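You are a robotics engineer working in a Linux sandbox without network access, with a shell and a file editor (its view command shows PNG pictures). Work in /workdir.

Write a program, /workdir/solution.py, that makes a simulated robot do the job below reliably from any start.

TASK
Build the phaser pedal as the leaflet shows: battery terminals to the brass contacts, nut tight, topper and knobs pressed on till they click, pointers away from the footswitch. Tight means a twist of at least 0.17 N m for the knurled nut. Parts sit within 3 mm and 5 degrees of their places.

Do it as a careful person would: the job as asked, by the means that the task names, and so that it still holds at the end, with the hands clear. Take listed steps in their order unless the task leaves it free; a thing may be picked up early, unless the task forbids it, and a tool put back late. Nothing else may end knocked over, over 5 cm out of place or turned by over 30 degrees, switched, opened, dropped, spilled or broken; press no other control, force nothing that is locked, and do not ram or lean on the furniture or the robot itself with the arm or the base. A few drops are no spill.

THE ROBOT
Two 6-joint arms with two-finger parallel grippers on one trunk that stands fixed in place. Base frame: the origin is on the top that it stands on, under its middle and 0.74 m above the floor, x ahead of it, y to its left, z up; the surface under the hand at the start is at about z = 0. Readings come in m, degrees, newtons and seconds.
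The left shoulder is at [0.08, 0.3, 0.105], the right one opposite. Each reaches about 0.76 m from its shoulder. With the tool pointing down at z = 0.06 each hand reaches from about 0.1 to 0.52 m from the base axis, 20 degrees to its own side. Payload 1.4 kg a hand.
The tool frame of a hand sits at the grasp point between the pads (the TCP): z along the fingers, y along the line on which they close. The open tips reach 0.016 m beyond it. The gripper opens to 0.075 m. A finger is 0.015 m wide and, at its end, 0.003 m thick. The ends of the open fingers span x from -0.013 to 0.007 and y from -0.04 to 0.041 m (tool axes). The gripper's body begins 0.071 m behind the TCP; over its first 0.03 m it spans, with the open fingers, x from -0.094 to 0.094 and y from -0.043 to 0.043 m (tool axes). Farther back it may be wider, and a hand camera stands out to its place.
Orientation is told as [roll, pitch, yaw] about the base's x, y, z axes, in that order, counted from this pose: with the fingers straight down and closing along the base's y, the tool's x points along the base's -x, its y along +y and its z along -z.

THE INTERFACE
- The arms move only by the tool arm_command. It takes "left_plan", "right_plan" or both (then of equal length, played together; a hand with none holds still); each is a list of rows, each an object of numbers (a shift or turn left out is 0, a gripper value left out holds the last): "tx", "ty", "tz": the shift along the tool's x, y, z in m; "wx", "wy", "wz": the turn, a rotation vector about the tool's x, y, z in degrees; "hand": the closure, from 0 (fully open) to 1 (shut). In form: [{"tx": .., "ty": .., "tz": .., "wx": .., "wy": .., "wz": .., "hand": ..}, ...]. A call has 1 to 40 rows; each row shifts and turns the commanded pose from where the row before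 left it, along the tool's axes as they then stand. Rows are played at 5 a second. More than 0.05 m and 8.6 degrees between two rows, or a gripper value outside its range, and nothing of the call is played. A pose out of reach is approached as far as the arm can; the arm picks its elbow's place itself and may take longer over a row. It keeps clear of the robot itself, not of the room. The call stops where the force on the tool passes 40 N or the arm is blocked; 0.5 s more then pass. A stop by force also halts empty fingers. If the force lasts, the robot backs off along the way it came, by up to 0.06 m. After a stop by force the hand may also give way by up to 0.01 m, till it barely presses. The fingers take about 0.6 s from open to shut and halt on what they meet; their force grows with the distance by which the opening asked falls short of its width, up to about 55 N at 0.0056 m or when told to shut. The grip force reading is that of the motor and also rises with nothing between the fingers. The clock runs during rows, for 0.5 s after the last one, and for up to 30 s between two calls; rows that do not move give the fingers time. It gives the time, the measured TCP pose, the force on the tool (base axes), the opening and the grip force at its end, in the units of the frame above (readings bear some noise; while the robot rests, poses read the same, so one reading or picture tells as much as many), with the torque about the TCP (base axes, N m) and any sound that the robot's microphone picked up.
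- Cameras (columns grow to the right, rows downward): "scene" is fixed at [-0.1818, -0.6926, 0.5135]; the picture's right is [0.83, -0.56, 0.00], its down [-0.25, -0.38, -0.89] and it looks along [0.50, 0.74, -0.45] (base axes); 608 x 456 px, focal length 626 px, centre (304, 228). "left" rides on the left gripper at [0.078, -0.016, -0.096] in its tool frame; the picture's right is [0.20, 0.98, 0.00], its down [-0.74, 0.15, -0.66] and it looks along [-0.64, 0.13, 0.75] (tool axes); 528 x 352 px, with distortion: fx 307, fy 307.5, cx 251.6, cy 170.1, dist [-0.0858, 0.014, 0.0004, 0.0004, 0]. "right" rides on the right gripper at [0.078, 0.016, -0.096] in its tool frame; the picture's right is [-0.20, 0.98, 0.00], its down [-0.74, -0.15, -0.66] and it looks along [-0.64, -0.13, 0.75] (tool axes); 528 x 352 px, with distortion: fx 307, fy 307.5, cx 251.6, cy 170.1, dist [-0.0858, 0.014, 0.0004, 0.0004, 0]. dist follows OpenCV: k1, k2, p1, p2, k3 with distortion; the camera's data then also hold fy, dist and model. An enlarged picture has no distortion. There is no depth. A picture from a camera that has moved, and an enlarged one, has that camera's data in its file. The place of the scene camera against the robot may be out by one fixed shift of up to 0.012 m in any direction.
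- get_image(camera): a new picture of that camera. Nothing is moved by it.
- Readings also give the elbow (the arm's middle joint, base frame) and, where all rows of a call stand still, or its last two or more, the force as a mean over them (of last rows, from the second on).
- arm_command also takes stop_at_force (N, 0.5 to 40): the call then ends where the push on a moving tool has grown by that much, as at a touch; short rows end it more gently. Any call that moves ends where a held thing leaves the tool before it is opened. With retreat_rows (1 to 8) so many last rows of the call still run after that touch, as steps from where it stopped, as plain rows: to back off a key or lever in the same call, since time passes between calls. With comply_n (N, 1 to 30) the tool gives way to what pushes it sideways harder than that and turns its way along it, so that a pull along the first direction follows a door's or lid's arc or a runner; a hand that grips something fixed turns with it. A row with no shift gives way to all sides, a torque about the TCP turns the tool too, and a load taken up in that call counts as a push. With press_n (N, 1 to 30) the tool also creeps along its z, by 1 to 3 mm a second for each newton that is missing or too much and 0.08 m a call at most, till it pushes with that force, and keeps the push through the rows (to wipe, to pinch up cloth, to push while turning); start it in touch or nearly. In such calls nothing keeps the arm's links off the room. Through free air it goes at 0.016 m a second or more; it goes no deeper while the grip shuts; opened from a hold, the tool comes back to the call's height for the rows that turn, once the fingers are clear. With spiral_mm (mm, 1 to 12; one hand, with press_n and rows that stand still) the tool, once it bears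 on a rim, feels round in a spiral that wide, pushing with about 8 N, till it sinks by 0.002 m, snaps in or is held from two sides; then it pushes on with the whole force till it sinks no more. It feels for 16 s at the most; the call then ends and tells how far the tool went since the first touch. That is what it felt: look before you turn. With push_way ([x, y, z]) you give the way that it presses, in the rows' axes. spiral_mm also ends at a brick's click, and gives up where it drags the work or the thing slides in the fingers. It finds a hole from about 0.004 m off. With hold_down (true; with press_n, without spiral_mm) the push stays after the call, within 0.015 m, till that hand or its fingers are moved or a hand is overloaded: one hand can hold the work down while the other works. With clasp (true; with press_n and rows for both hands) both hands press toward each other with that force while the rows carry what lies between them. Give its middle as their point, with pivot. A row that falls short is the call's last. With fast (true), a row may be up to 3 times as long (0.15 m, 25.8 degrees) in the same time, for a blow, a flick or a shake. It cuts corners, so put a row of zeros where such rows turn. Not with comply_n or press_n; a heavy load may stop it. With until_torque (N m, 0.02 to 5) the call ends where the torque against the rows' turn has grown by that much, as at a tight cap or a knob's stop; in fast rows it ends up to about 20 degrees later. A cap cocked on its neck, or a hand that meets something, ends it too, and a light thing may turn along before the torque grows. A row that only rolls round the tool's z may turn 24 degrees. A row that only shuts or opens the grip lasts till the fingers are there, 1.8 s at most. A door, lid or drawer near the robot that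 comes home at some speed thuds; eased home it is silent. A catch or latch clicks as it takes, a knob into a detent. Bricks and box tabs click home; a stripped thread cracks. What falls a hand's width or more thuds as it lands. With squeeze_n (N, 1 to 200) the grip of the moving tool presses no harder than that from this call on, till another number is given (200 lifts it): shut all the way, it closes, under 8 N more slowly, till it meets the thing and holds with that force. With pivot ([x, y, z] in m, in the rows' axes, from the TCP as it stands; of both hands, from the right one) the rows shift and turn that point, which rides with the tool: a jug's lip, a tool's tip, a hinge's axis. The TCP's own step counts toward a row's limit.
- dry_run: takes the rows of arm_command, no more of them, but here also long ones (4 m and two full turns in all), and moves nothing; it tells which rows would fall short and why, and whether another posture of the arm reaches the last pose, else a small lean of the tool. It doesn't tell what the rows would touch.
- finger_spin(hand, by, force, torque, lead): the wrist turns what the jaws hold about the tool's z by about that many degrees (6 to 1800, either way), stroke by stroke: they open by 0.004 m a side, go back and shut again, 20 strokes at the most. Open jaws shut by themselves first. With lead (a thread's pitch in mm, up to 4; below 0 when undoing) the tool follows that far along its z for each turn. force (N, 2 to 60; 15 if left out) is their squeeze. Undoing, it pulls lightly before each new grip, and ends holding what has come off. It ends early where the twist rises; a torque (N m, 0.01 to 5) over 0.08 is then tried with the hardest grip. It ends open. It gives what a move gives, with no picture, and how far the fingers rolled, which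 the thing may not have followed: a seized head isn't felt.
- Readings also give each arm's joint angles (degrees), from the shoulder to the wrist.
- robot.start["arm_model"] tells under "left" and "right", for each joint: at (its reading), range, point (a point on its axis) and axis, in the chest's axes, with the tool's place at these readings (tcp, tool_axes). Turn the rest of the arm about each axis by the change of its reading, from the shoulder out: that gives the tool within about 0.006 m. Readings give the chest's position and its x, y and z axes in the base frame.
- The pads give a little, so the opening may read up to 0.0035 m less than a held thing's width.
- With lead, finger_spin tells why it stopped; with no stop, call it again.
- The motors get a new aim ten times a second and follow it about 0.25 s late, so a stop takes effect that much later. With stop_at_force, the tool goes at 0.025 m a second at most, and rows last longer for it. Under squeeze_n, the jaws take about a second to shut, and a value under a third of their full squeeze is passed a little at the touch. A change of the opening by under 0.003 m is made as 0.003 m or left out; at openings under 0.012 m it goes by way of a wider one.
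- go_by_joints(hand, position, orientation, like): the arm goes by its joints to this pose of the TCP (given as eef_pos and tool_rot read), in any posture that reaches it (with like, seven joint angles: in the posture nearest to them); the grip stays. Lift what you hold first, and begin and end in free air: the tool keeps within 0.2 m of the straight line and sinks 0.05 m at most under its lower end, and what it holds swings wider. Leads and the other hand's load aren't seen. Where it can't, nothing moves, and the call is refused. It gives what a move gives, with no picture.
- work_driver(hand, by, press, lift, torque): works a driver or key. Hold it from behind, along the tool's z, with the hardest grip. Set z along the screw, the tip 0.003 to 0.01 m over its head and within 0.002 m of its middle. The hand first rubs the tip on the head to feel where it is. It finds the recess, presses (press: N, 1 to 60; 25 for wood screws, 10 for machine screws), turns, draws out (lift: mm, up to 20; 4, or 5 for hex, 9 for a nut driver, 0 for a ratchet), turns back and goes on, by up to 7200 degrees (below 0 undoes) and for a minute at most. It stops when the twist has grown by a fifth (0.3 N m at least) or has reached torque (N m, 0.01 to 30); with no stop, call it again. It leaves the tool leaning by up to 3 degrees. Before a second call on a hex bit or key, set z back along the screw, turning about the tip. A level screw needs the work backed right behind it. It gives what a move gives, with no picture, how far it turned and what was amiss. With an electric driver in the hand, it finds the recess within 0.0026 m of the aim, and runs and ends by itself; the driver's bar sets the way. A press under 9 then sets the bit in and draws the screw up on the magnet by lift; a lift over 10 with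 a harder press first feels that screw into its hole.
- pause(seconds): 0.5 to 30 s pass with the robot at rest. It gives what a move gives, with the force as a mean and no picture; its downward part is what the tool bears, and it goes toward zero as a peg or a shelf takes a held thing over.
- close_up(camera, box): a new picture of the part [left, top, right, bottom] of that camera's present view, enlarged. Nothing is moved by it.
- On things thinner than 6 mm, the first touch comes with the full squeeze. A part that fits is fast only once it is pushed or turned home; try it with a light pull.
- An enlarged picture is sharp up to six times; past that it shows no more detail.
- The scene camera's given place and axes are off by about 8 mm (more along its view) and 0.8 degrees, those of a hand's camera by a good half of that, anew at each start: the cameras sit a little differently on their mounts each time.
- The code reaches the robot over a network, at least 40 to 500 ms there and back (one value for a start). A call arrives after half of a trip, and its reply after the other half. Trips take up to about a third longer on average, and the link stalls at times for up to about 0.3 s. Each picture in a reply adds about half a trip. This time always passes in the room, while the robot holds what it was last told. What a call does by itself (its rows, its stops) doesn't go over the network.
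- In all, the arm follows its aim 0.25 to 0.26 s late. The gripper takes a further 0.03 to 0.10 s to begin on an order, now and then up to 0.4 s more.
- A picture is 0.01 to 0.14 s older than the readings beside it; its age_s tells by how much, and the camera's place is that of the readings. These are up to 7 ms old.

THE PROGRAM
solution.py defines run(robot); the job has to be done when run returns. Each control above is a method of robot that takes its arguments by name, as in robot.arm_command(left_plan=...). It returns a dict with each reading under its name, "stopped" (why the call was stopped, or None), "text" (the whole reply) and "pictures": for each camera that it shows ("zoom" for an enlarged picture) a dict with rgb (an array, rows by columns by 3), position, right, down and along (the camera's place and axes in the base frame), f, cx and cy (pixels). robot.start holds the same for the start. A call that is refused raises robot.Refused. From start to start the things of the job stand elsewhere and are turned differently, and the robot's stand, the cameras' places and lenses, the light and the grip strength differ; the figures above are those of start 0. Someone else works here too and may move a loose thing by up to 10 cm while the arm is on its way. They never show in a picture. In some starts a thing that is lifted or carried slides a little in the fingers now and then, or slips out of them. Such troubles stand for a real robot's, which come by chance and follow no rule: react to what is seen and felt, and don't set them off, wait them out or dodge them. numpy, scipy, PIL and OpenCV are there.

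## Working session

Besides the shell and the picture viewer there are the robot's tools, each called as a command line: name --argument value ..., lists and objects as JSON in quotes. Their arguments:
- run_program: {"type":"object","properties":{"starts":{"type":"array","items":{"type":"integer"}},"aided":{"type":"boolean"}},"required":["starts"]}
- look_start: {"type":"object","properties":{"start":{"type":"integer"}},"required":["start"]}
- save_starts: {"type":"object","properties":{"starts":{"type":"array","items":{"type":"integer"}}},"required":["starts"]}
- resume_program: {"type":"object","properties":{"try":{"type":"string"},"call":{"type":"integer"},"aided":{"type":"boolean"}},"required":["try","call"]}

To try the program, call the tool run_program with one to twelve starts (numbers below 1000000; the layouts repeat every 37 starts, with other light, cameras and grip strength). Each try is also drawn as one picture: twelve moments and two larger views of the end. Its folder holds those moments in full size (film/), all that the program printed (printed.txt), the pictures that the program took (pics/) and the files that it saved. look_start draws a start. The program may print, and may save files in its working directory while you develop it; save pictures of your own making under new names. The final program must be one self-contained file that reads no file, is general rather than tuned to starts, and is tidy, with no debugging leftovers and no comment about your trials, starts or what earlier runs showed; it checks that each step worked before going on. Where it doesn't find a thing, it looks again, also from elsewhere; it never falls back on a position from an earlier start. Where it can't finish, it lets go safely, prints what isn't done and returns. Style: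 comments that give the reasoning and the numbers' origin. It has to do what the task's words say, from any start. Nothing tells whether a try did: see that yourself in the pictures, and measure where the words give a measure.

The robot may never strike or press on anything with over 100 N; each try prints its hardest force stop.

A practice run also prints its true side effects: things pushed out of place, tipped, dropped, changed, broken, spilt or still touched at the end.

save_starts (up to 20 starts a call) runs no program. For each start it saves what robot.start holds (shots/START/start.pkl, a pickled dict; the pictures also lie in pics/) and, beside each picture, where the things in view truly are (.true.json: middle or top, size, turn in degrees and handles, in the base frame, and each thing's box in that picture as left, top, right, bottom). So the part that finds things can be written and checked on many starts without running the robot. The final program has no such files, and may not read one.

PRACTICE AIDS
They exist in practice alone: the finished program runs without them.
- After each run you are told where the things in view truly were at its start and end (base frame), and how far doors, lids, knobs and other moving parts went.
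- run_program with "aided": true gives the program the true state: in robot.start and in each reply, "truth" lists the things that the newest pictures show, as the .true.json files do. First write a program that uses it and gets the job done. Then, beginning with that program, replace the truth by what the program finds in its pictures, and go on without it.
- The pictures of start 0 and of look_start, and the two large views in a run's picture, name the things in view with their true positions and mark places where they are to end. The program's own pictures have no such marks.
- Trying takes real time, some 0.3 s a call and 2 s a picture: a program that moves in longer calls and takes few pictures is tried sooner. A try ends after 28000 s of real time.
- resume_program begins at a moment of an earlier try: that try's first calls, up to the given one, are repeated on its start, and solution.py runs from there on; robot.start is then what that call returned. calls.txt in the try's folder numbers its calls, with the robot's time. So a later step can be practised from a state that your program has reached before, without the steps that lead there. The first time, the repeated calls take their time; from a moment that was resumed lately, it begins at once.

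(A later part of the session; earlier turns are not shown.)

View /workdir/tmp/a.png

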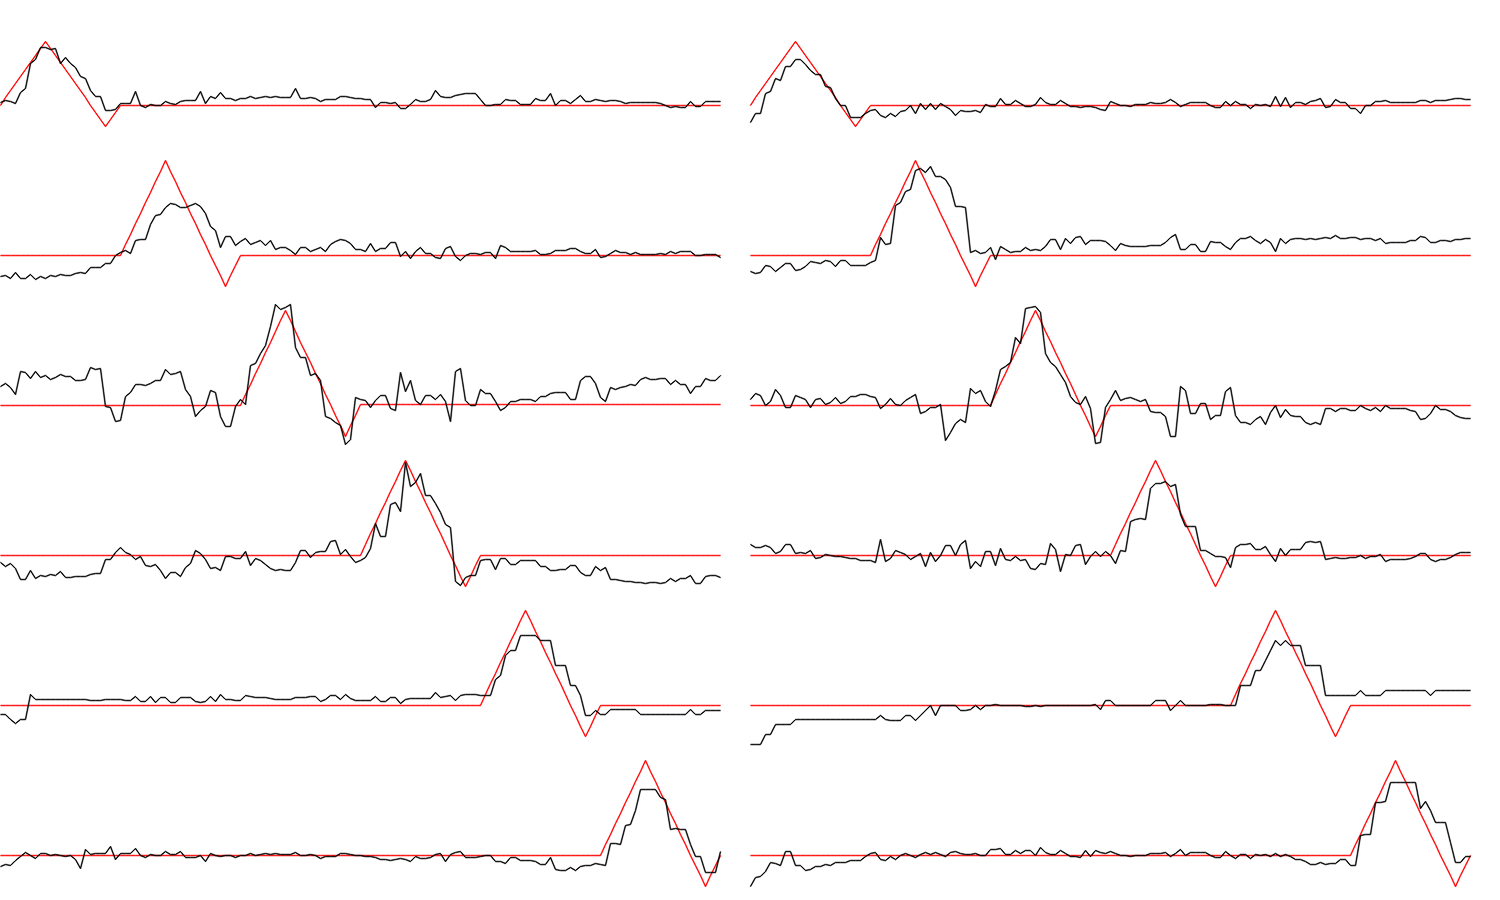

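```bash
cd /workdir && ls -la . src tmp runs && cat src/a_geom.py src/b_edges.py src/d_arm.py build.py
```

```text
.:
total 76
drwxr-xr-x  8 agent agent  4096 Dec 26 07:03 .
drwxr-xr-x 22 root  root   4096 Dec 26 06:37 ..
-rw-r--r--  1 agent agent  2395 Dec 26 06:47 ba0.py
-rw-r--r--  1 agent agent   220 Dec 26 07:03 build.py
-rw-r--r--  1 agent agent  4347 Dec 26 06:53 fitgeo.py
-rw-r--r--  1 agent agent  1779 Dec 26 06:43 lib0.py
-rw-r--r--  1 agent agent  5025 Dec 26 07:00 models_p.py
-rw-r--r--  1 agent agent   883 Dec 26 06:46 mont.py
drwxr-xr-x  2 agent agent  4096 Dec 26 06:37 pics
drwxr-xr-x 12 agent agent  4096 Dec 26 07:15 runs
drwxr-xr-x 22 agent agent  4096 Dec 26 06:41 shots
-rw-r--r--  1 agent agent 10322 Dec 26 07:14 solution.py
drwxr-xr-x  2 agent agent  4096 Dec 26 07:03 src
drwxr-xr-x  3 agent agent  4096 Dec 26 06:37 start0
drwxr-xr-x  2 agent agent  4096 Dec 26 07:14 tmp

runs:
total 48
drwxr-xr-x 12 agent agent 4096 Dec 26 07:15 .
drwxr-xr-x  8 agent agent 4096 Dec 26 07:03 ..
drwxr-xr-x  3 agent agent 4096 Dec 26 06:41 002_start1
drwxr-xr-x  4 agent agent 4096 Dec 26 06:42 003_start1
drwxr-xr-x  4 agent agent 4096 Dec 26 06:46 004_start8
drwxr-xr-x  4 agent agent 4096 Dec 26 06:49 005_start8
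drwxr-xr-x  4 agent agent 4096 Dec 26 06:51 006_start8
drwxr-xr-x  4 agent agent 4096 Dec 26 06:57 007_start3
drwxr-xr-x  4 agent agent 4096 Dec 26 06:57 007_start8
drwxr-xr-x  4 agent agent 4096 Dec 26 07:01 008_start8
drwxr-xr-x  4 agent agent 4096 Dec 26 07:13 009_start12
drwxr-xr-x  4 agent agent 4096 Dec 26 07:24 010_start12

src:
total 28
drwxr-xr-x 2 agent agent 4096 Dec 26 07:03 .
drwxr-xr-x 8 agent agent 4096 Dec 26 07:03 ..
-rw-r--r-- 1 agent agent 6473 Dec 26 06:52 a_geom.py
-rw-r--r-- 1 agent agent 5225 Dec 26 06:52 b_edges.py
-rw-r--r-- 1 agent agent 3292 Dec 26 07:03 d_arm.py

tmp:
total 11496
drwxr-xr-x 2 agent agent    4096 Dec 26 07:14 .
drwxr-xr-x 8 agent agent    4096 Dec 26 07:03 ..
-rw-r--r-- 1 agent agent  144888 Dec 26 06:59 007_start3.pkl
-rw-r--r-- 1 agent agent  151633 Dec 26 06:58 007_start8.pkl
-rw-r--r-- 1 agent agent  185383 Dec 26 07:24 a.png
-rw-r--r-- 1 agent agent     513 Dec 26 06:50 an.py
-rw-r--r-- 1 agent agent 1966289 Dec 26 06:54 b.png
-rw-r--r-- 1 agent agent    1680 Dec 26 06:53 basefit.pkl
-rw-r--r-- 1 agent agent    1878 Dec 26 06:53 basefit2.pkl
-rw-r--r-- 1 agent agent    1101 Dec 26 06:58 cal.py
-rw-r--r-- 1 agent agent    2104 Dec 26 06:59 cal2.py
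-rw-r--r-- 1 agent agent     770 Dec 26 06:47 cams0.pkl
-rw-r--r-- 1 agent agent     576 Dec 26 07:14 exp.py
-rw-r--r-- 1 agent agent    1153 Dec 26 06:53 fb.py
-rw-r--r-- 1 agent agent    3016 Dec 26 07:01 fg.py
-rw-r--r-- 1 agent agent   20641 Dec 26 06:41 layouts.txt
-rw-r--r-- 1 agent agent     498 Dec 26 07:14 pl.py
-rw-r--r-- 1 agent agent 2711825 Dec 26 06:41 sc0.png
-rw-r--r-- 1 agent agent 2823185 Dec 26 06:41 sc12.png
-rw-r--r-- 1 agent agent  954345 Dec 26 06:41 sc18.png
-rw-r--r-- 1 agent agent 2739275 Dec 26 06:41 sc6.png
import cv2
import numpy as np
from scipy.spatial import ConvexHull
from scipy.spatial.transform import Rotation


# ---------------------------------------------------------------------------------------------
# Poses. Everything inside the program is in millimetres and degrees; a pose is a 4 x 4 matrix.
# ---------------------------------------------------------------------------------------------

def pose(place=(0, 0, 0), yaw=0.0, pitch=0.0, roll=0.0):
    out = np.eye(4)
    out[:3, :3] = Rotation.from_euler("xyz", [roll, pitch, yaw], degrees=True).as_matrix()
    out[:3, 3] = place
    return out


def inv(a):
    out = np.eye(4)
    out[:3, :3] = a[:3, :3].T
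    out[:3, 3] = -a[:3, :3].T @ a[:3, 3]
    return out


def apply(a, points):
    return np.asarray(points, float) @ a[:3, :3].T + a[:3, 3]


def nudge(a, step):
    """The pose shifted by step[:3] and turned about its own origin by step[3:] (outer axes)."""
    out = a.copy()
    out[:3, 3] += step[:3]
    out[:3, :3] = cv2.Rodrigues(np.radians(np.asarray(step[3:], float)))[0] @ a[:3, :3]
    return out


def gap(a, b):
    """The step that nudges b into a."""
    turn = Rotation.from_matrix(a[:3, :3] @ b[:3, :3].T).as_rotvec(degrees=True)
    return np.r_[a[:3, 3] - b[:3, 3], turn]


def wrap(angle, period=360.0):
    return (angle + period / 2) % period - period / 2


def yaw_of(a):
    """The heading of a pose, taken from its y axis so that it also serves a hand that points down."""
    return np.degrees(np.arctan2(-a[0, 1], a[1, 1]))


def tilt_of(a):
    return np.degrees(np.arccos(np.clip(a[2, 2], -1, 1)))


def lifted(a, height):
    return nudge(a, [0, 0, height, 0, 0, 0])


def norm(v):
    return float(np.linalg.norm(v))


# The tool's axes with the fingers straight down, closing along y.
DOWN = np.diag([-1.0, 1.0, -1.0, 1.0])


def hand_pose(place, yaw=0.0, pitch=0.0, roll=0.0):
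    """A tool pose: fingers down, leaning by pitch and roll in its own heading yaw."""
    return pose(place, yaw, pitch, roll) @ DOWN


# ---------------------------------------------------------------------------------------------
# Shapes: the edges that a thing shows in a picture, and convex solids that hide what is behind.
# ---------------------------------------------------------------------------------------------

def ring(x, y, z, radius, sides=24, phase=0.0):
    angle = np.radians(phase) + np.arange(sides) * 2 * np.pi / sides
    return np.c_[x + radius * np.cos(angle), y + radius * np.sin(angle), np.full(sides, float(z))]


def rect(x0, x1, y0, y1, z):
    return np.array([[x0, y0, z], [x1, y0, z], [x1, y1, z], [x0, y1, z]], float)


class Shape:
    def __init__(self):
        self.lines = []     # (start, end, weight) of every sharp edge
        self.tubes = []     # (start, end, radius, weight): their outline depends on the view
        self.solids = []    # corner points of convex solids
        self._planes = None

    def loop(self, points, weight=1.0, closed=True):
        points = np.asarray(points, float)
        ends = np.roll(points, -1, 0) if closed else points[1:]
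        self.lines += [(a, b, weight) for a, b in zip(points, ends)]

    def solid(self, *points):
        self.solids.append(np.vstack(points))

    def prism(self, low, high, weights=(1, 1, 1)):
        """A convex solid between two outlines; the weights are of its lower, upright and upper edges."""
        self.solid(low, high)
        if weights[0]:
            self.loop(low, weights[0])
        if weights[1]:
            self.lines += [(a, b, weights[1]) for a, b in zip(low, high)]
        if weights[2]:
            self.loop(high, weights[2])

    def box(self, x0, x1, y0, y1, z0, z1, weights=(1, 1, 1)):
        self.prism(rect(x0, x1, y0, y1, z0), rect(x0, x1, y0, y1, z1), weights)

    def post(self, x, y, z0, z1, radius, weights=(1, 1, 1)):
        """An upright cylinder."""
        self.prism(ring(x, y, z0, radius), ring(x, y, z1, radius), (weights[0], 0, weights[2]))
        self.tubes.append((np.array([x, y, z0], float), np.array([x, y, z1], float), radius, weights[1]))

    def add(self, other, at):
        """Builds another shape in at a pose; returns the whole."""
        self.lines += [(apply(at, a), apply(at, b), w) for a, b, w in other.lines]
        self.tubes += [(apply(at, a), apply(at, b), r, w) for a, b, r, w in other.tubes]
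        self.solids += [apply(at, s) for s in other.solids]
        self._planes = None
        return self

    def segments(self, eye):
        """Starts, ends and weights of all edges as seen from the point eye, hidden ones included."""
        found = list(self.lines)
        for a, b, radius, weight in self.tubes:
            axis = (b - a) / norm(b - a)
            toward = (eye - a) - axis * ((eye - a) @ axis)
            cos = min(radius / norm(toward), 1.0)
            toward = toward / norm(toward)
            for side in (-1, 1):
                out = radius * (cos * toward + side * np.sqrt(1 - cos * cos) * np.cross(axis, toward))
                found.append((a + out, b + out, weight))
        if not found:
            return np.zeros((0, 3)), np.zeros((0, 3)), np.zeros(0)
        return tuple(np.array(column, float) for column in zip(*found))

    def hides(self, eye, points, grow=-0.12):
        """Which points lie behind or in a solid. Shrunk a little, a solid leaves its own edges in view."""
        if self._planes is None:
            self._planes = []
            for corners in self.solids:
                middle = corners.mean(0)
                planes = np.unique(ConvexHull(corners).equations.round(6), axis=0)
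                self._planes.append((planes, middle, np.linalg.norm(corners - middle, axis=1).max()))
        rays = points - eye
        length2 = (rays * rays).sum(1)
        hidden = np.zeros(len(points), bool)
        for planes, middle, radius in self._planes:
            to_middle = middle - eye
            miss2 = to_middle @ to_middle - (rays @ to_middle) ** 2 / length2
            near = np.nonzero((miss2 < (radius + 2 * abs(grow)) ** 2) & ~hidden)[0]
            if not len(near):
                continue
            rate = rays[near] @ planes[:, :3].T
            rate[np.abs(rate) < 1e-9] = 1e-9
            cross = -(planes[:, :3] @ eye + planes[:, 3] - grow) / rate
            enter = np.where(rate < 0, cross, 0).max(1)
            leave = np.where(rate > 0, cross, 1).min(1)
            hidden[near] = enter < leave
        return hidden
from a_geom import *


# ---------------------------------------------------------------------------------------------
# Pictures, and fitting shapes to their edges.
# ---------------------------------------------------------------------------------------------

class Picture:
    """A picture without distortion. It is known by the name of its camera's pose in a fit."""

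    def __init__(self, data, camera):
        self.camera = camera
        self.rgb = np.ascontiguousarray(data["rgb"])
        self.f, self.centre = float(data["f"]), np.array([data["cx"], data["cy"]]) - 0.5
        self.size = np.array(self.rgb.shape[1::-1])
        # In logarithms an edge is as strong in a shadow as in the light; the offset calms the grain.
        self.log = np.log(cv2.GaussianBlur(self.rgb.astype(np.float32), (0, 0), 0.8) + 24.0)

    def project(self, camera, points):
        local = apply(inv(camera), points)
        depth = np.maximum(local[..., 2], 1e-3)
        return self.centre + self.f * local[..., :2] / depth[..., None], depth

    def inside(self, pixels, margin=3):
        return np.all((pixels >= margin) & (pixels <= self.size - 1 - margin), axis=-1)


def sample(image, pixels):
    """The image's values at pixel positions of any leading shape."""
    flat = pixels.reshape(-1, 2).astype(np.float32)
    count, width = len(flat), 1024
    grid = np.zeros((-(-max(count, 1) // width) * width, 2), np.float32)
    grid[:count] = flat
    values = cv2.remap(image, grid.reshape(-1, width, 2), None, cv2.INTER_LINEAR, borderMode=cv2.BORDER_REPLICATE)
    return values.reshape((-1,) + image.shape[2:])[:count].reshape(pixels.shape[:-1] + image.shape[2:])


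class Outline:
    """Points a few pixels apart on the edges of one thing that a picture should show."""

    def __init__(self, picture, camera, shape, at, screens, spacing=4.0):
        eye = apply(inv(at), camera[:3, 3])
        starts, ends, weights = shape.segments(eye)
        a, depth_a = picture.project(camera, apply(at, starts))
        b, depth_b = picture.project(camera, apply(at, ends))
        length = np.linalg.norm(b - a, axis=1) * (np.minimum(depth_a, depth_b) > 20) * (weights > 0)
        count = np.minimum(np.ceil(length / spacing), 300).astype(int)
        index = np.repeat(np.arange(len(count)), count)
        part = (np.arange(count.sum()) - np.repeat(np.cumsum(count) - count, count) + 0.5) / count[index]
        points = starts[index] + part[:, None] * (ends - starts)[index]
        world = apply(at, points)
        pixels, depth = picture.project(camera, world)
        keep = picture.inside(pixels)
        keep[keep] = ~shape.hides(eye, points[keep])
        for other, other_at, grow in screens:
            back = inv(other_at)
            keep[keep] = ~other.hides(apply(back, camera[:3, 3]), apply(back, world[keep]), grow)
        self.index, self.part = index[keep], part[keep]
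        self.points, self.pixels, self.depth = points[keep], pixels[keep], depth[keep]
        along = (b - a)[self.index] / length[self.index, None]
        self.normals = np.c_[-along[:, 1], along[:, 0]]
        self.weights = (weights * np.minimum(length / np.maximum(count, 1) / spacing, 1))[self.index]

    def profiles(self, picture, reach):
        """The edge strength across each point, in pixel steps from -reach to reach."""
        steps = np.arange(-reach - 1, reach + 2)
        across = self.pixels[:, None] + steps[None, :, None] * self.normals[:, None]
        along = np.c_[self.normals[:, 1], -self.normals[:, 0]][:, None] * 1.5
        before, here, after = (sample(picture.log, across + k * along) for k in (-1, 0, 1))
        mean = (before + here + after) / 3
        slope = np.linalg.norm(mean[:, 2:] - mean[:, :-2], axis=2) / 2
        # An edge that runs across the expected one does not count.
        askew = np.linalg.norm(after - before, axis=2)[:, 1:-1] / 3
        return np.maximum(slope - askew, 0) * picture.inside(across[:, 1:-1], 1)

    def find_edges(self, picture, reach, most=4):
        """Notes, for each point, where the strongest edges across it lie and how much they are trusted."""
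        strength = self.profiles(picture, reach + 1)
        left, mid, right = strength[:, :-2], strength[:, 1:-1], strength[:, 2:]
        peaks = np.where((mid >= left) & (mid > right), mid, 0)
        best = np.argsort(-peaks, axis=1)[:, :most]
        left, mid, right, peaks = (np.take_along_axis(v, best, 1) for v in (left, mid, right, peaks))
        fine = np.clip(0.5 * (left - right) / np.minimum(left - 2 * mid + right, -1e-6), -0.5, 0.5)
        self.found = (self.pixels * self.normals).sum(1)[:, None] + best - reach + fine
        # Grain makes slopes of about 0.01 a pixel; from 0.04 on an edge is surely one.
        self.trust = peaks ** 2 / (peaks ** 2 + 0.03 ** 2)

    def match(self, pixels, spread):
        """The distance from each point to its likeliest edge, and the weight of that match."""
        miss = self.found - (pixels * self.normals).sum(1)[:, None]
        belief = self.trust * np.exp(-0.5 * (miss / np.reshape(spread, (-1, 1))) ** 2)
        total = belief.sum(1)
        return (belief * miss).sum(1) / (total + 1e-12), self.weights * total / (total + 0.15)
from a_geom import *


class Trouble(Exception):
    """A step could not be done."""


class Arm:
    """One arm: its readings, its commanded pose and what has been learnt of its errors."""

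    JOINTS = [0, 1, 3, 4, 5, 6]     # the third of the seven readings is not a joint
    PLAY = np.array([0.13, 0.35, 0.40, 0.30, 0.30, 0.20])

    def __init__(self, robot, side):
        self.robot, self.side = robot, side
        start = robot.start
        model = start["arm_model"][side]
        chest = np.eye(4)
        chest[:3, 3] = 1000 * np.array(start["chest position"])
        self.zero = np.array(model["at"])[self.JOINTS]
        self.range = np.array(model["range"])[self.JOINTS]
        self.points = apply(chest, 1000 * np.array(model["point"])[self.JOINTS])
        axes = np.array(model["axis"])[self.JOINTS]
        self.axes = axes / np.linalg.norm(axes, axis=1, keepdims=True)
        self.home = np.eye(4)
        self.home[:3, :3] = Rotation.from_matrix(np.array(model["tool_axes"]).T).as_matrix()
        self.home[:3, 3] = apply(chest, 1000 * np.array(model["tcp"]))
        self.offsets = np.zeros(6)
        self.take(start)
        self.aim = self.q.copy()

    def chain(self, q):
        """The tool's pose at these joint angles, and how it moves per degree of each joint."""
        link, points, axes = np.eye(4), [], []
        for point, axis, angle in zip(self.points, self.axes, np.radians(q - self.zero)):
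            points.append(apply(link, point))
            axes.append(link[:3, :3] @ axis)
            turn = np.eye(4)
            turn[:3, :3] = cv2.Rodrigues(axis * angle)[0]
            turn[:3, 3] = point - turn[:3, :3] @ point
            link = link @ turn
        tool = link @ self.home
        return tool, np.c_[np.radians(np.cross(axes, tool[:3, 3] - points)), axes].T

    def solve(self, tool, q):
        """The joint angles near q that give this pose, and how far (mm) they miss it."""
        for _ in range(30):
            now, rates = self.chain(q)
            miss = gap(tool, now)
            if norm(miss) < 1e-3:
                break
            step = np.linalg.solve(rates.T @ rates + 1e-3 * np.eye(6), rates.T @ miss)
            q = q + step * min(1, 20 / np.abs(step).max())
        return q, norm(miss)

    def take(self, reply):
        roll, pitch, yaw = reply[self.side + "_tool_rot"]
        self.read = hand_pose(1000 * np.array(reply[self.side + "_eef_pos"]), yaw, pitch, roll)
        self.q = self.solve(self.read, np.array(reply[self.side + "_joint angles"])[self.JOINTS])[0]
        self.opening = 1000 * reply[self.side + "_gripper_width"]
        self.force = np.array(reply[self.side + "_force"])

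    def rows(self, path):
        rows, last = [], self.chain(self.aim)[0]
        for q in path:
            now = self.chain(q)[0]
            step = inv(last) @ now
            turn = Rotation.from_matrix(step[:3, :3]).as_rotvec(degrees=True)
            rows.append(dict(zip(("tx", "ty", "tz", "wx", "wy", "wz"), map(float, np.r_[step[:3, 3] / 1000, turn]))))
            last = now
        return rows

    def play(self, path, **options):
        reply = self.robot.arm_command(**{self.side + "_plan": self.rows(path)}, **options)
        self.take(reply)
        self.aim = path[-1]
        return reply
import re,sys
out=''
for f in sys.argv[1:]:
    s=open(f).read()
    s=re.sub(r'^from [a-z]_\w+ import \*\n','',s,flags=re.M)
    out+=s.strip('\n')+'\n\n\n'
open('/workdir/solution.py','w').write(out.rstrip('\n')+'\n')
```

```bash
cd /workdir && cat models_p.py fitgeo.py mont.py && cat tmp/cal2.py
```

```text
import sys;sys.path.insert(0,'/workdir/src')
from a_geom import *
def pocket(s,x,y,ax,ay,z0,z1,w,c):
    s.loop(rect(x-ax,x+ax,y-ay,y+ay,z0),.7);s.loop(rect(x-ax,x+ax,y-ay,y+ay,z1))
    s.loop(rect(x-ax+w,x+ax-w,y-ay+w,y+ay-w,z1-c));s.loop(rect(x-ax+w,x+ax-w,y-ay+w,y+ay-w,z0),.5)
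    o0,o1,i0,i1=rect(x-ax,x+ax,y-ay,y+ay,z0),rect(x-ax,x+ax,y-ay,y+ay,z1),rect(x-ax+w,x+ax-w,y-ay+w,y+ay-w,z0),rect(x-ax+w,x+ax-w,y-ay+w,y+ay-w,z1-c)
    for k in range(4):
        s.solid(*[a[[k,(k+1)%4]] for a in (o0,o1,i0,i1)])

BASE={'px':74.8,'py':31.9,'t': 5.2, 'jx': 28.5, 'jy': 14.5, 'jax': 10.5, 'jay': 11.5, 'jh': 10.3, 'jw': 2.07, 'jc': 1.15, 'bx': -19.3, 'by': 0, 'bax': 15.8, 'bay': 26.1, 'bh': 11.3, 's0': 3, 's1': 61, 'sr': 4.2, 'sh': 24.3,'sh2':25.2,'sr2':3.3, 'pr': 1.9, 'ph': 31.5, 'fx': -49.8, 'fax': 8.5, 'fay': 8.8, 'fh': 42.7, 'br': 6.03, 'bz': 56,'br2':5,'bz2':57.2, 'tr': 4.1, 'tz': 65.1,'tr2':3,'tz2':66.8, 'cx': 66.6, 'cy': 22.9, 'ca': 3.07, 'ch': 18.5, 'cz': 21.5, 'cc': 1.3, 'kx': 6.6, 'ka': 3.04, 'ky': -24.9, 'kz': 17.3}
def base(p):
    g=type('P',(),p);s=Shape()
    s.box(-g.px,g.px,-g.py,g.py,0,g.t,(.4,0,1))
    for y in (-g.jy,g.jy): pocket(s,g.jx,y,g.jax,g.jay,g.t,g.jh,g.jw,g.jc)
    pocket(s,g.bx,g.by,g.bax,g.bay,g.t,g.bh,g.jw,g.jc)
    for x in (g.s0,g.s1):
        s.prism(ring(x,0,g.t,g.sr,6),ring(x,0,g.sh,g.sr,6))
        s.prism(ring(x,0,g.sh,g.sr,6),ring(x,0,g.sh2,g.sr2,6),(0,0,.5))
        s.post(x,0,g.sh2,g.ph,g.pr,(0,1,0))
    s.box(g.fx-g.fax,g.fx+g.fax,-g.fay,g.fay,g.t,g.fh)
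    s.post(g.fx,0,g.fh,g.bz,g.br,(1,1,.5));s.post(g.fx,0,g.bz2,g.tz,g.tr,(.5,1,.5))
    s.prism(ring(g.fx,0,g.bz,g.br),ring(g.fx,0,g.bz2,g.br2),(0,0,0))
    s.prism(ring(g.fx,0,g.tz,g.tr),ring(g.fx,0,g.tz2,g.tr2),(0,0,1))
    for a in (-g.cx,g.cx):
        for b in (-g.cy,g.cy):
            s.box(a-g.ca,a+g.ca,b-g.ca,b+g.ca,g.t,g.ch,(1,1,1))
            s.prism(rect(a-g.ca,a+g.ca,b-g.ca,b+g.ca,g.ch),rect(a-g.cc,a+g.cc,b-g.cc,b+g.cc,g.cz),(0,1,1))
    for a in (-1,1): s.box(g.bx+a*g.kx-g.ka,g.bx+a*g.kx+g.ka,g.ky-.5,g.ky+.5,g.bh-.5,g.kz,(0,1,1))
    return s
JACK=dict(ax=8,ay=9,h=20,nr=5,nl=9,nz=10,hr=3)
def jack(p):
    g=type('P',(),p);s=Shape();s.box(-g.ax,g.ax,-g.ay,g.ay,0,g.h)
    n=Shape();n.post(0,0,0,g.nl,g.nr);n.loop(ring(0,0,g.nl,g.hr))
    return s.add(n,pose((0,-g.ay,g.nz),roll=90))
BATT=dict(ax=13,y0=-23,y1=23,h=17,b0=-22.5,b1=-13,c=.8,tx=6.3,tz=8.5,tr=3,tl=1.2)
def batt(p):
    g=type('P',(),p);s=Shape()
    s.box(-g.ax,g.ax,g.y0,g.y1,0,g.h-g.c,(1,1,.7))
    s.prism(rect(-g.ax,g.ax,g.y0,g.y1,g.h-g.c),rect(-g.ax+g.c,g.ax-g.c,g.y0+g.c,g.y1-g.c,g.h),(0,0,.7))
    for y in (g.b0,g.b1): s.loop([[-g.ax,y,0],[-g.ax,y,g.h],[g.ax,y,g.h],[g.ax,y,0]],1,False)
    for a in (-1,1):
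        n=Shape();n.post(0,0,0,g.tl,g.tr,(0,0,1));s.add(n,pose((a*g.tx,g.y0,g.tz),roll=90))
    return s
BOARD=dict(ax=34,ay=23,t=1.6,h0=-29,h1=29,hr=2.6,p0=-10,p1=18,py=14.5,r1=7.5,z1=8,r1b=6.3,z1b=9.5,r2=4,z2=22,r3=3,z3=32.5,r4=2,z4=34,ix0=-28,ix1=-10,iy0=12,iy1=19,iz=5,cx0=-28,cx1=-18,cy=-17,cr=2.7,cz=9)
def board(p):
    g=type('P',(),p);s=Shape();s.box(-g.ax,g.ax,-g.ay,g.ay,0,g.t)
    for x in (g.h0,g.h1): s.loop(ring(x,0,g.t,g.hr,16))
    for x,y in ((g.p0,0),(g.p1,g.py),(g.p1,-g.py)):
        s.post(x,y,g.t,g.z1,g.r1);s.prism(ring(x,y,g.z1,g.r1),ring(x,y,g.z1b,g.r1b),(0,0,.7))
        s.post(x,y,g.z1b,g.z2,g.r2);s.post(x,y,g.z2,g.z3,g.r3,(.5,1,.5));s.prism(ring(x,y,g.z3,g.r3),ring(x,y,g.z4,g.r4),(0,0,1))
    s.box(g.ix0,g.ix1,g.iy0,g.iy1,g.t,g.iz)
    for x in (g.cx0,g.cx1): s.post(x,g.cy,g.t,g.cz,g.cr)
    return s
SHELL=dict(ax=72,ay=29,h=42,fx=-50,fr=6.8,p0=22,p1=50,py=14.5,pr=4.7,s0=22.5,s1=34.5,sh=16)
def shell(p):
    g=type('P',(),p);s=Shape();s.box(-g.ax,g.ax,-g.ay,g.ay,0,g.h)
    s.loop(ring(g.fx,0,g.h,g.fr))
    for x,y in ((g.p0,0),(g.p1,g.py),(g.p1,-g.py)): s.loop(ring(x,y,g.h,g.pr))
    for y in (-g.ay,g.ay): s.loop([[g.s0,y,0],[g.s0,y,g.sh],[g.s1,y,g.sh],[g.s1,y,0]],1,False)
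    return s
NUT=dict(r=12.5,h=9,ri=6.3,ph=0)
def nut(p):
    g=type('P',(),p);s=Shape();s.prism(ring(0,0,0,g.r,12,g.ph),ring(0,0,g.h,g.r,12,g.ph),(1,.3,1));s.loop(ring(0,0,g.h,g.ri));return s
TOP=dict(r=10,h=12,r2=6,h2=13.5)
def top(p):
    g=type('P',(),p);s=Shape();s.post(0,0,0,g.h,g.r);s.solid(ring(0,0,g.h,g.r),ring(0,0,g.h2,g.r2));return s
KNOB=dict(r=8,h=16,r2=7,h2=17,a=1,x0=.5,x1=7)
def knob(p):
    g=type('P',(),p);s=Shape();s.post(0,0,0,g.h,g.r);s.prism(ring(0,0,g.h,g.r),ring(0,0,g.h2,g.r2),(0,0,1));s.loop(rect(g.x0,g.x1,-g.a,g.a,g.h2+.1));return s

FING=dict(a0=-7,b0=4,t0=3,a1=-15,b1=6,t1=5,z1=2,a2=-36,b2=8,t2=15,z2=-30,a3=-56,b3=9,t3=23,z3=-52,g=3.5,g0=0)
def finger(p):
    g=type('P',(),p);s=Shape()
    lev=[(g.a0,g.b0,g.t0,16),(g.a1,g.b1,g.t1,g.z1),(g.a2,g.b2,g.t2,g.z2),(g.a3,g.b3,g.t3,g.z3)]
    R=[rect(a,b,g.g0+g.g*(16-z)/68,t,z) for a,b,t,z in lev]
    for i in range(3): s.prism(R[i],R[i+1],(1 if i==0 else 0,1,0))
    return s
def gripper(p,w,side=None):
    f=finger(p);s=Shape()
    s.add(f,pose((0,w/2,0)));s.add(f,np.diag([1,-1,1,1.])@pose((0,w/2,0)))
    return s
import sys;sys.path.insert(0,'/workdir/src')
from b_edges import *
import json,glob,pickle
from scipy.optimize import least_squares
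np.set_printoptions(precision=2,suppress=True,linewidth=200)
def load(run,n):
    f=glob.glob(f'{run}/pics/{n:03d}_*.json')[0]
    p={k:(np.array(v) if isinstance(v,list) else v) for k,v in json.load(open(f)).items()};p['rgb']=cv2.imread(f[:-5]+'.png')[:,:,::-1]
    return p
def campose(p):
    T=np.eye(4);u,_,vt=np.linalg.svd(np.array([p['right'],p['down'],p['along']]).T);T[:3,:3]=u@vt;T[:3,3]=np.array(p['position'])*1000;return T
def draw(pic,cam,items,scale=2,dots=True):
    im=cv2.resize(pic.rgb[:,:,::-1],None,fx=scale,fy=scale,interpolation=cv2.INTER_CUBIC)
    im=np.clip(255*(im/255.)**0.7,0,255).astype('u1')
    for k,(sh,at) in enumerate(items):
        o=Outline(pic,cam,sh,at,[(a,b,-0.12) for j,(a,b) in enumerate(items) if j!=k],3)
        for u in (o.pixels+.5)*scale-.5: cv2.circle(im,tuple(np.round(u*4).astype(int)),3,[(0,255,0),(255,255,0),(255,0,255),(0,0,255)][k%4],-1,cv2.LINE_AA,2)
    return im
def fitgeo(maker,P,free,pics,cams,sched,prior=1.5):
    """cams: dict key->pose in the object frame"""
    P=dict(P);P0=dict(P);keys=list(cams);I=np.eye(4)
    for spread,usefree in sched:
        sh=maker(P);O=[]
        for pic in pics:
            o=Outline(pic,cams[pic.camera],sh,I,[]);o.sp=np.maximum(spread*pic.f/o.depth,0.8);o.find_edges(pic,int(np.ceil(2.5*o.sp.max())));O.append(o)
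        fr=free if usefree else []
        for it in range(3):
            def pix(P,cams,only=None):
                sh=maker(P);out=[];seg={}
                for pic,o in zip(pics,O):
                    c=cams[pic.camera]
                    if pic.camera not in seg: seg[pic.camera]=sh.segments(c[:3,3])
                    A,B,_=seg[pic.camera]
                    out.append(pic.project(c,A[o.index]+o.part[:,None]*(B-A)[o.index])[0])
                return out
            def val(P,cams): return np.concatenate([(u*o.normals).sum(1) for u,o in zip(pix(P,cams),O)])
            m=[o.match(u,o.sp) for u,o in zip(pix(P,cams),O)];r=np.concatenate([a for a,b in m]);w=np.concatenate([b for a,b in m])
            v0=val(P,cams);J=[]
            for k in fr: J.append((val({**P,k:P[k]+0.01},cams)-v0)/0.01)
            for k in keys:
                for d in np.eye(6): J.append((val(P,{**cams,k:nudge(cams[k],d*0.01)})-v0)/0.01)
            J=np.array(J).T;H=J.T@(J*w[:,None]);g=J.T@(w*r)
            reg=np.r_[np.full(len(fr),4/prior**2),np.tile([.05,.05,.05,.3,.3,.3],len(keys))]
            g[:len(fr)]+=reg[:len(fr)]*np.array([P0[k]-P[k] for k in fr])
            x=np.linalg.solve(H+np.diag(reg),g)
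            for i,k in enumerate(fr):P[k]+=x[i]
            for i,k in enumerate(keys):cams[k]=nudge(cams[k],x[len(fr)+6*i:][:6])
        print(spread,'rms',np.sqrt((w*r*r).sum()/w.sum()).round(2),'inl',(w.sum()/sum(o.weights.sum() for o in O)).round(2))
    print({k:round(float(v),2) for k,v in P.items()})
    return P,cams
def sheet(ims,out,cols=2):
    ims=[cv2.resize(i[::-1,::-1],(ims[0].shape[1],ims[0].shape[0])) for i in ims]
    while len(ims)%cols: ims.append(ims[0]*0)
    cv2.imwrite(out,np.vstack([np.hstack(ims[i:i+cols]) for i in range(0,len(ims),cols)]))
def respmaps(pic,blur):
    gx=cv2.Sobel(pic.log,-1,1,0)/8;gy=cv2.Sobel(pic.log,-1,0,1)/8;out=[]
    for k in range(8):
        c,s=np.cos(k*np.pi/8),np.sin(k*np.pi/8)
        a=np.maximum(np.linalg.norm(c*gx+s*gy,axis=2)-np.linalg.norm(-s*gx+c*gy,axis=2),0).astype('f4')
        a=a*a/(a*a+.03**2)
        out.append(cv2.GaussianBlur(cv2.dilate(a,np.ones((blur*2+1,)*2,'u1')),(0,0),blur))
    out=np.array(out);return out-0.7*out.mean(0)
def coarse(pic,cam,sh,R=110):
    M=np.pad(respmaps(pic,2),((0,0),(R,R),(R,R)));best=(-9,)
    for dz in (-.06,-.03,0,.03,.06):
      for yaw in (-3,0,3):
        c=pose(yaw=yaw)@cam;c[:3,3]*=1+dz
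        o=Outline(pic,c,sh,np.eye(4),[]);k=np.round(np.arctan2(o.normals[:,1],o.normals[:,0])/np.pi*8).astype(int)%8
        S=np.zeros((2*R+1,2*R+1),'f4')
        for (u,v),kk,w in zip(np.round(o.pixels).astype(int),k,o.weights): S+=w*M[kk,v:v+2*R+1,u:u+2*R+1]
        S/=o.weights.sum();v,u=np.unravel_index(S.argmax(),S.shape)
        if S.max()>best[0]:
            d=o.depth.mean()/pic.f;best=(S.max(),nudge(c,np.r_[-(c[:3,0]*(u-R)+c[:3,1]*(v-R))*d,0,0,0]))
    return best[1]
import cv2,sys,glob,numpy as np,os
def mont(files,out,cols=3,w=528,rot=True):
    ims=[]
    for f in files:
        im=cv2.imread(f) if isinstance(f,str) else f
        if rot: im=im[::-1,::-1].copy()
        im=cv2.resize(im,(w,int(w*2/3)),interpolation=cv2.INTER_AREA if im.shape[1]>w else cv2.INTER_CUBIC)
        if isinstance(f,str): cv2.putText(im,os.path.basename(f)[:-4],(5,18),0,0.55,(0,255,255),1)
        ims.append(im)
    while len(ims)%cols: ims.append(np.zeros_like(ims[0]))
    cv2.imwrite(out,np.vstack([np.hstack(ims[i:i+cols]) for i in range(0,len(ims),cols)]))
if __name__=='__main__':
    d=sys.argv[1];fs=sorted(glob.glob(d+'/pics/*.png'))
    sel=[f for n in sys.argv[3].split(',') for f in fs if int(os.path.basename(f).split('_')[0])==int(n)]
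    mont(sel,sys.argv[2],int(sys.argv[4]) if len(sys.argv)>4 else 3,int(sys.argv[5]) if len(sys.argv)>5 else 528)
import sys;sys.path.insert(0,'.')
from fitgeo import *;from lib0 import Kin,rpy2R
def rd(st,h): 
    r=st[h+'_tool_rot'];return hand_pose(np.array(st[h+'_eef_pos'])*1000,r[2],r[1],r[0])
def frames(k,q):
    T=np.eye(4);out=[]
    for i in k.idx:
        a=k.A[i]/norm(k.A[i]);out.append((apply(T,k.P[i])*1000,T[:3,:3]@a))
        R=Rotation.from_rotvec(a*np.radians(q[i]-k.at[i])).as_matrix();M=np.eye(4);M[:3,:3]=R;M[:3,3]=k.P[i]-R@k.P[i];T=T@M
    return out
for run in ['007_start8','007_start3']:
    am,D=pickle.load(open(f'tmp/{run}.pkl','rb'))
    for h in ('left','right'):
        k=Kin(am[h]);A=[];y=[];Q=[];E=[]
        for hh,B,C,st,C0,inl,cmd in D:
            if hh!=h or inl<.5: continue
            q=st[h+'_joint angles'];F=frames(k,q);c=C0[:3,3];T=rd(st,h);Q.append(q)
            Tk=k.fk(q);Tk[:3,3]*=1000;E.append(gap(T,Tk))
            J=np.array([np.r_[np.cross(a,c-p)*np.pi/180,a] for p,a in F]).T
            Rm=np.zeros((6,6));Rm[:3,:3]=Rm[3:,3:]=T[:3,:3]
            Jb=np.array([[1,0,0,0,0,0],[0,1,0,0,0,0],np.r_[np.cross([0,0,1],c-B[:3,3])*np.pi/180,0,0,1]]).T
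            pts=[((F[1][0]+F[2][0])/2,1.,1),((F[2][0]+F[3][0])/2,.8,2),(F[4][0],.5,3),(T[:3,3]-T[:3,2]*100,.9,5)]
            tau=np.array([sum(m*np.cross(x-p,[0,0,-9.81])@a/1000 for x,m,n in pts if n>=i) for i,(p,a) in enumerate(F)])
            M=np.c_[J,Rm,Jb,J*tau]
            # residual at the base, where the picture pins it down
            S=np.eye(6);d=(B[:3,3]+[0,0,20]-c)*np.pi/180;S[:3,3:]=-np.array([[0,-d[2],d[1]],[d[2],0,-d[0]],[-d[1],d[0],0]])
            A.append(S@M);y.append(S@gap(C,C0))
        A=np.array(A);y=np.array(y);W=1/np.array([.5,.5,.5,.2,.2,.2])
        print(run,h,'fk-vs-read',np.array(E).std(0))
        for flex in (1e-4,1):
            pr=np.r_[np.full(6,1.5),3,3,3,.4,.4,.4,.4,.4,.4,np.full(6,flex)]
            x=np.linalg.lstsq(np.r_[(A*W[:,None]).reshape(-1,21),np.diag(1/pr)],np.r_[(y*W).ravel(),np.zeros(21)],rcond=None)[0]
            r=y-A@x;print(' off',x[:6],'cam',x[6:12],'base',x[12:15],'flex',x[15:],'\n   res',r.std(0))
        if run=='007_start8':print(r[:10])
```

```bash
cd /workdir && ls runs/004_start8/pics | grep png | tr '\n' ' ' && cat lib0.py && ls shots/8 shots/8/pics
```

```text
000_left.png 000_right.png 000_scene.png 003_left.png 004_zoom.png 007_left.png 008_zoom.png 010_left.png 011_zoom.png 014_left.png 015_zoom.png 017_left.png 018_zoom.png 021_left.png 022_zoom.png 025_left.png 026_zoom.png 028_left.png 029_zoom.png 032_left.png 033_zoom.png 037_left.png 038_zoom.png 039_zoom.png 040_zoom.png 041_zoom.png 044_left.png 045_zoom.png 046_zoom.png 047_zoom.png 048_zoom.png 051_left.png 052_zoom.png 053_zoom.png 054_zoom.png 055_zoom.png 061_right.png 062_zoom.png 064_right.png 065_zoom.png 068_right.png 069_zoom.png 071_right.png 072_zoom.png 075_right.png 076_zoom.png 078_right.png 079_zoom.png 082_right.png 083_zoom.png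 085_right.png 086_zoom.png 090_right.png 091_zoom.png 092_zoom.png 093_zoom.png 094_zoom.png import numpy as np, cv2, json, pickle
from scipy.spatial.transform import Rotation as Rot
R0=np.diag([-1.,1,-1])
def rpy2R(r): return Rot.from_euler('xyz',r,degrees=True).as_matrix()@R0
def R2rpy(R): return Rot.from_matrix(R@R0).as_euler('xyz',degrees=True)
def rows_to(p,R,p1,R1,step=0.04,ang=7.5,hand=None,n=None):
    p=np.array(p,float);p1=np.array(p1,float)
    rv=Rot.from_matrix(R.T@R1).as_rotvec()
    if n is None: n=max(1,int(np.ceil(np.linalg.norm(p1-p)/step)),int(np.ceil(np.degrees(np.linalg.norm(rv))/ang)))
    rows=[];Rc=R
    for i in range(n):
        t=Rc.T@(p1-p)/n; w=np.degrees(rv/n)
        r=dict(tx=float(t[0]),ty=float(t[1]),tz=float(t[2]),wx=float(w[0]),wy=float(w[1]),wz=float(w[2]))
        if hand is not None: r['hand']=hand
        rows.append(r); Rc=Rc@Rot.from_rotvec(rv/n).as_matrix()
    return rows
class Kin:
    def __init__(s,m,chest=(0,0,0.105)):
        s.at=np.array(m['at']);s.P=np.array(m['point'])+chest;s.A=np.array(m['axis']);s.rng=np.array(m['range'])
        s.T0=np.eye(4);s.T0[:3,3]=np.array(m['tcp'])+chest
        u,_,vt=np.linalg.svd(np.array(m['tool_axes']).T);s.T0[:3,:3]=u@vt
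        s.idx=[0,1,3,4,5,6]
    def fk(s,q):
        T=np.eye(4)
        for i in s.idx:
            a=s.A[i]/np.linalg.norm(s.A[i]);R=Rot.from_rotvec(a*np.radians(q[i]-s.at[i])).as_matrix()
            M=np.eye(4);M[:3,:3]=R;M[:3,3]=s.P[i]-R@s.P[i];T=T@M
        return T@s.T0
    def ik(s,p,R,q0=None):
        from scipy.optimize import least_squares
        q=np.array(s.at if q0 is None else q0,float)
        def f(x):
            q[s.idx]=x;T=s.fk(q)
            return np.r_[(T[:3,3]-p)*1000,np.degrees(Rot.from_matrix(T[:3,:3]@R.T).as_rotvec())*3]
        r=least_squares(f,q[s.idx]);q[s.idx]=r.x
        return q,np.linalg.norm(r.fun)
shots/8:
pics
start.pkl

shots/8/pics:
000_left.json
000_left.png
000_left.true.json
000_right.json
000_right.png
000_right.true.json
000_scene.json
000_scene.png
000_scene.true.json
```

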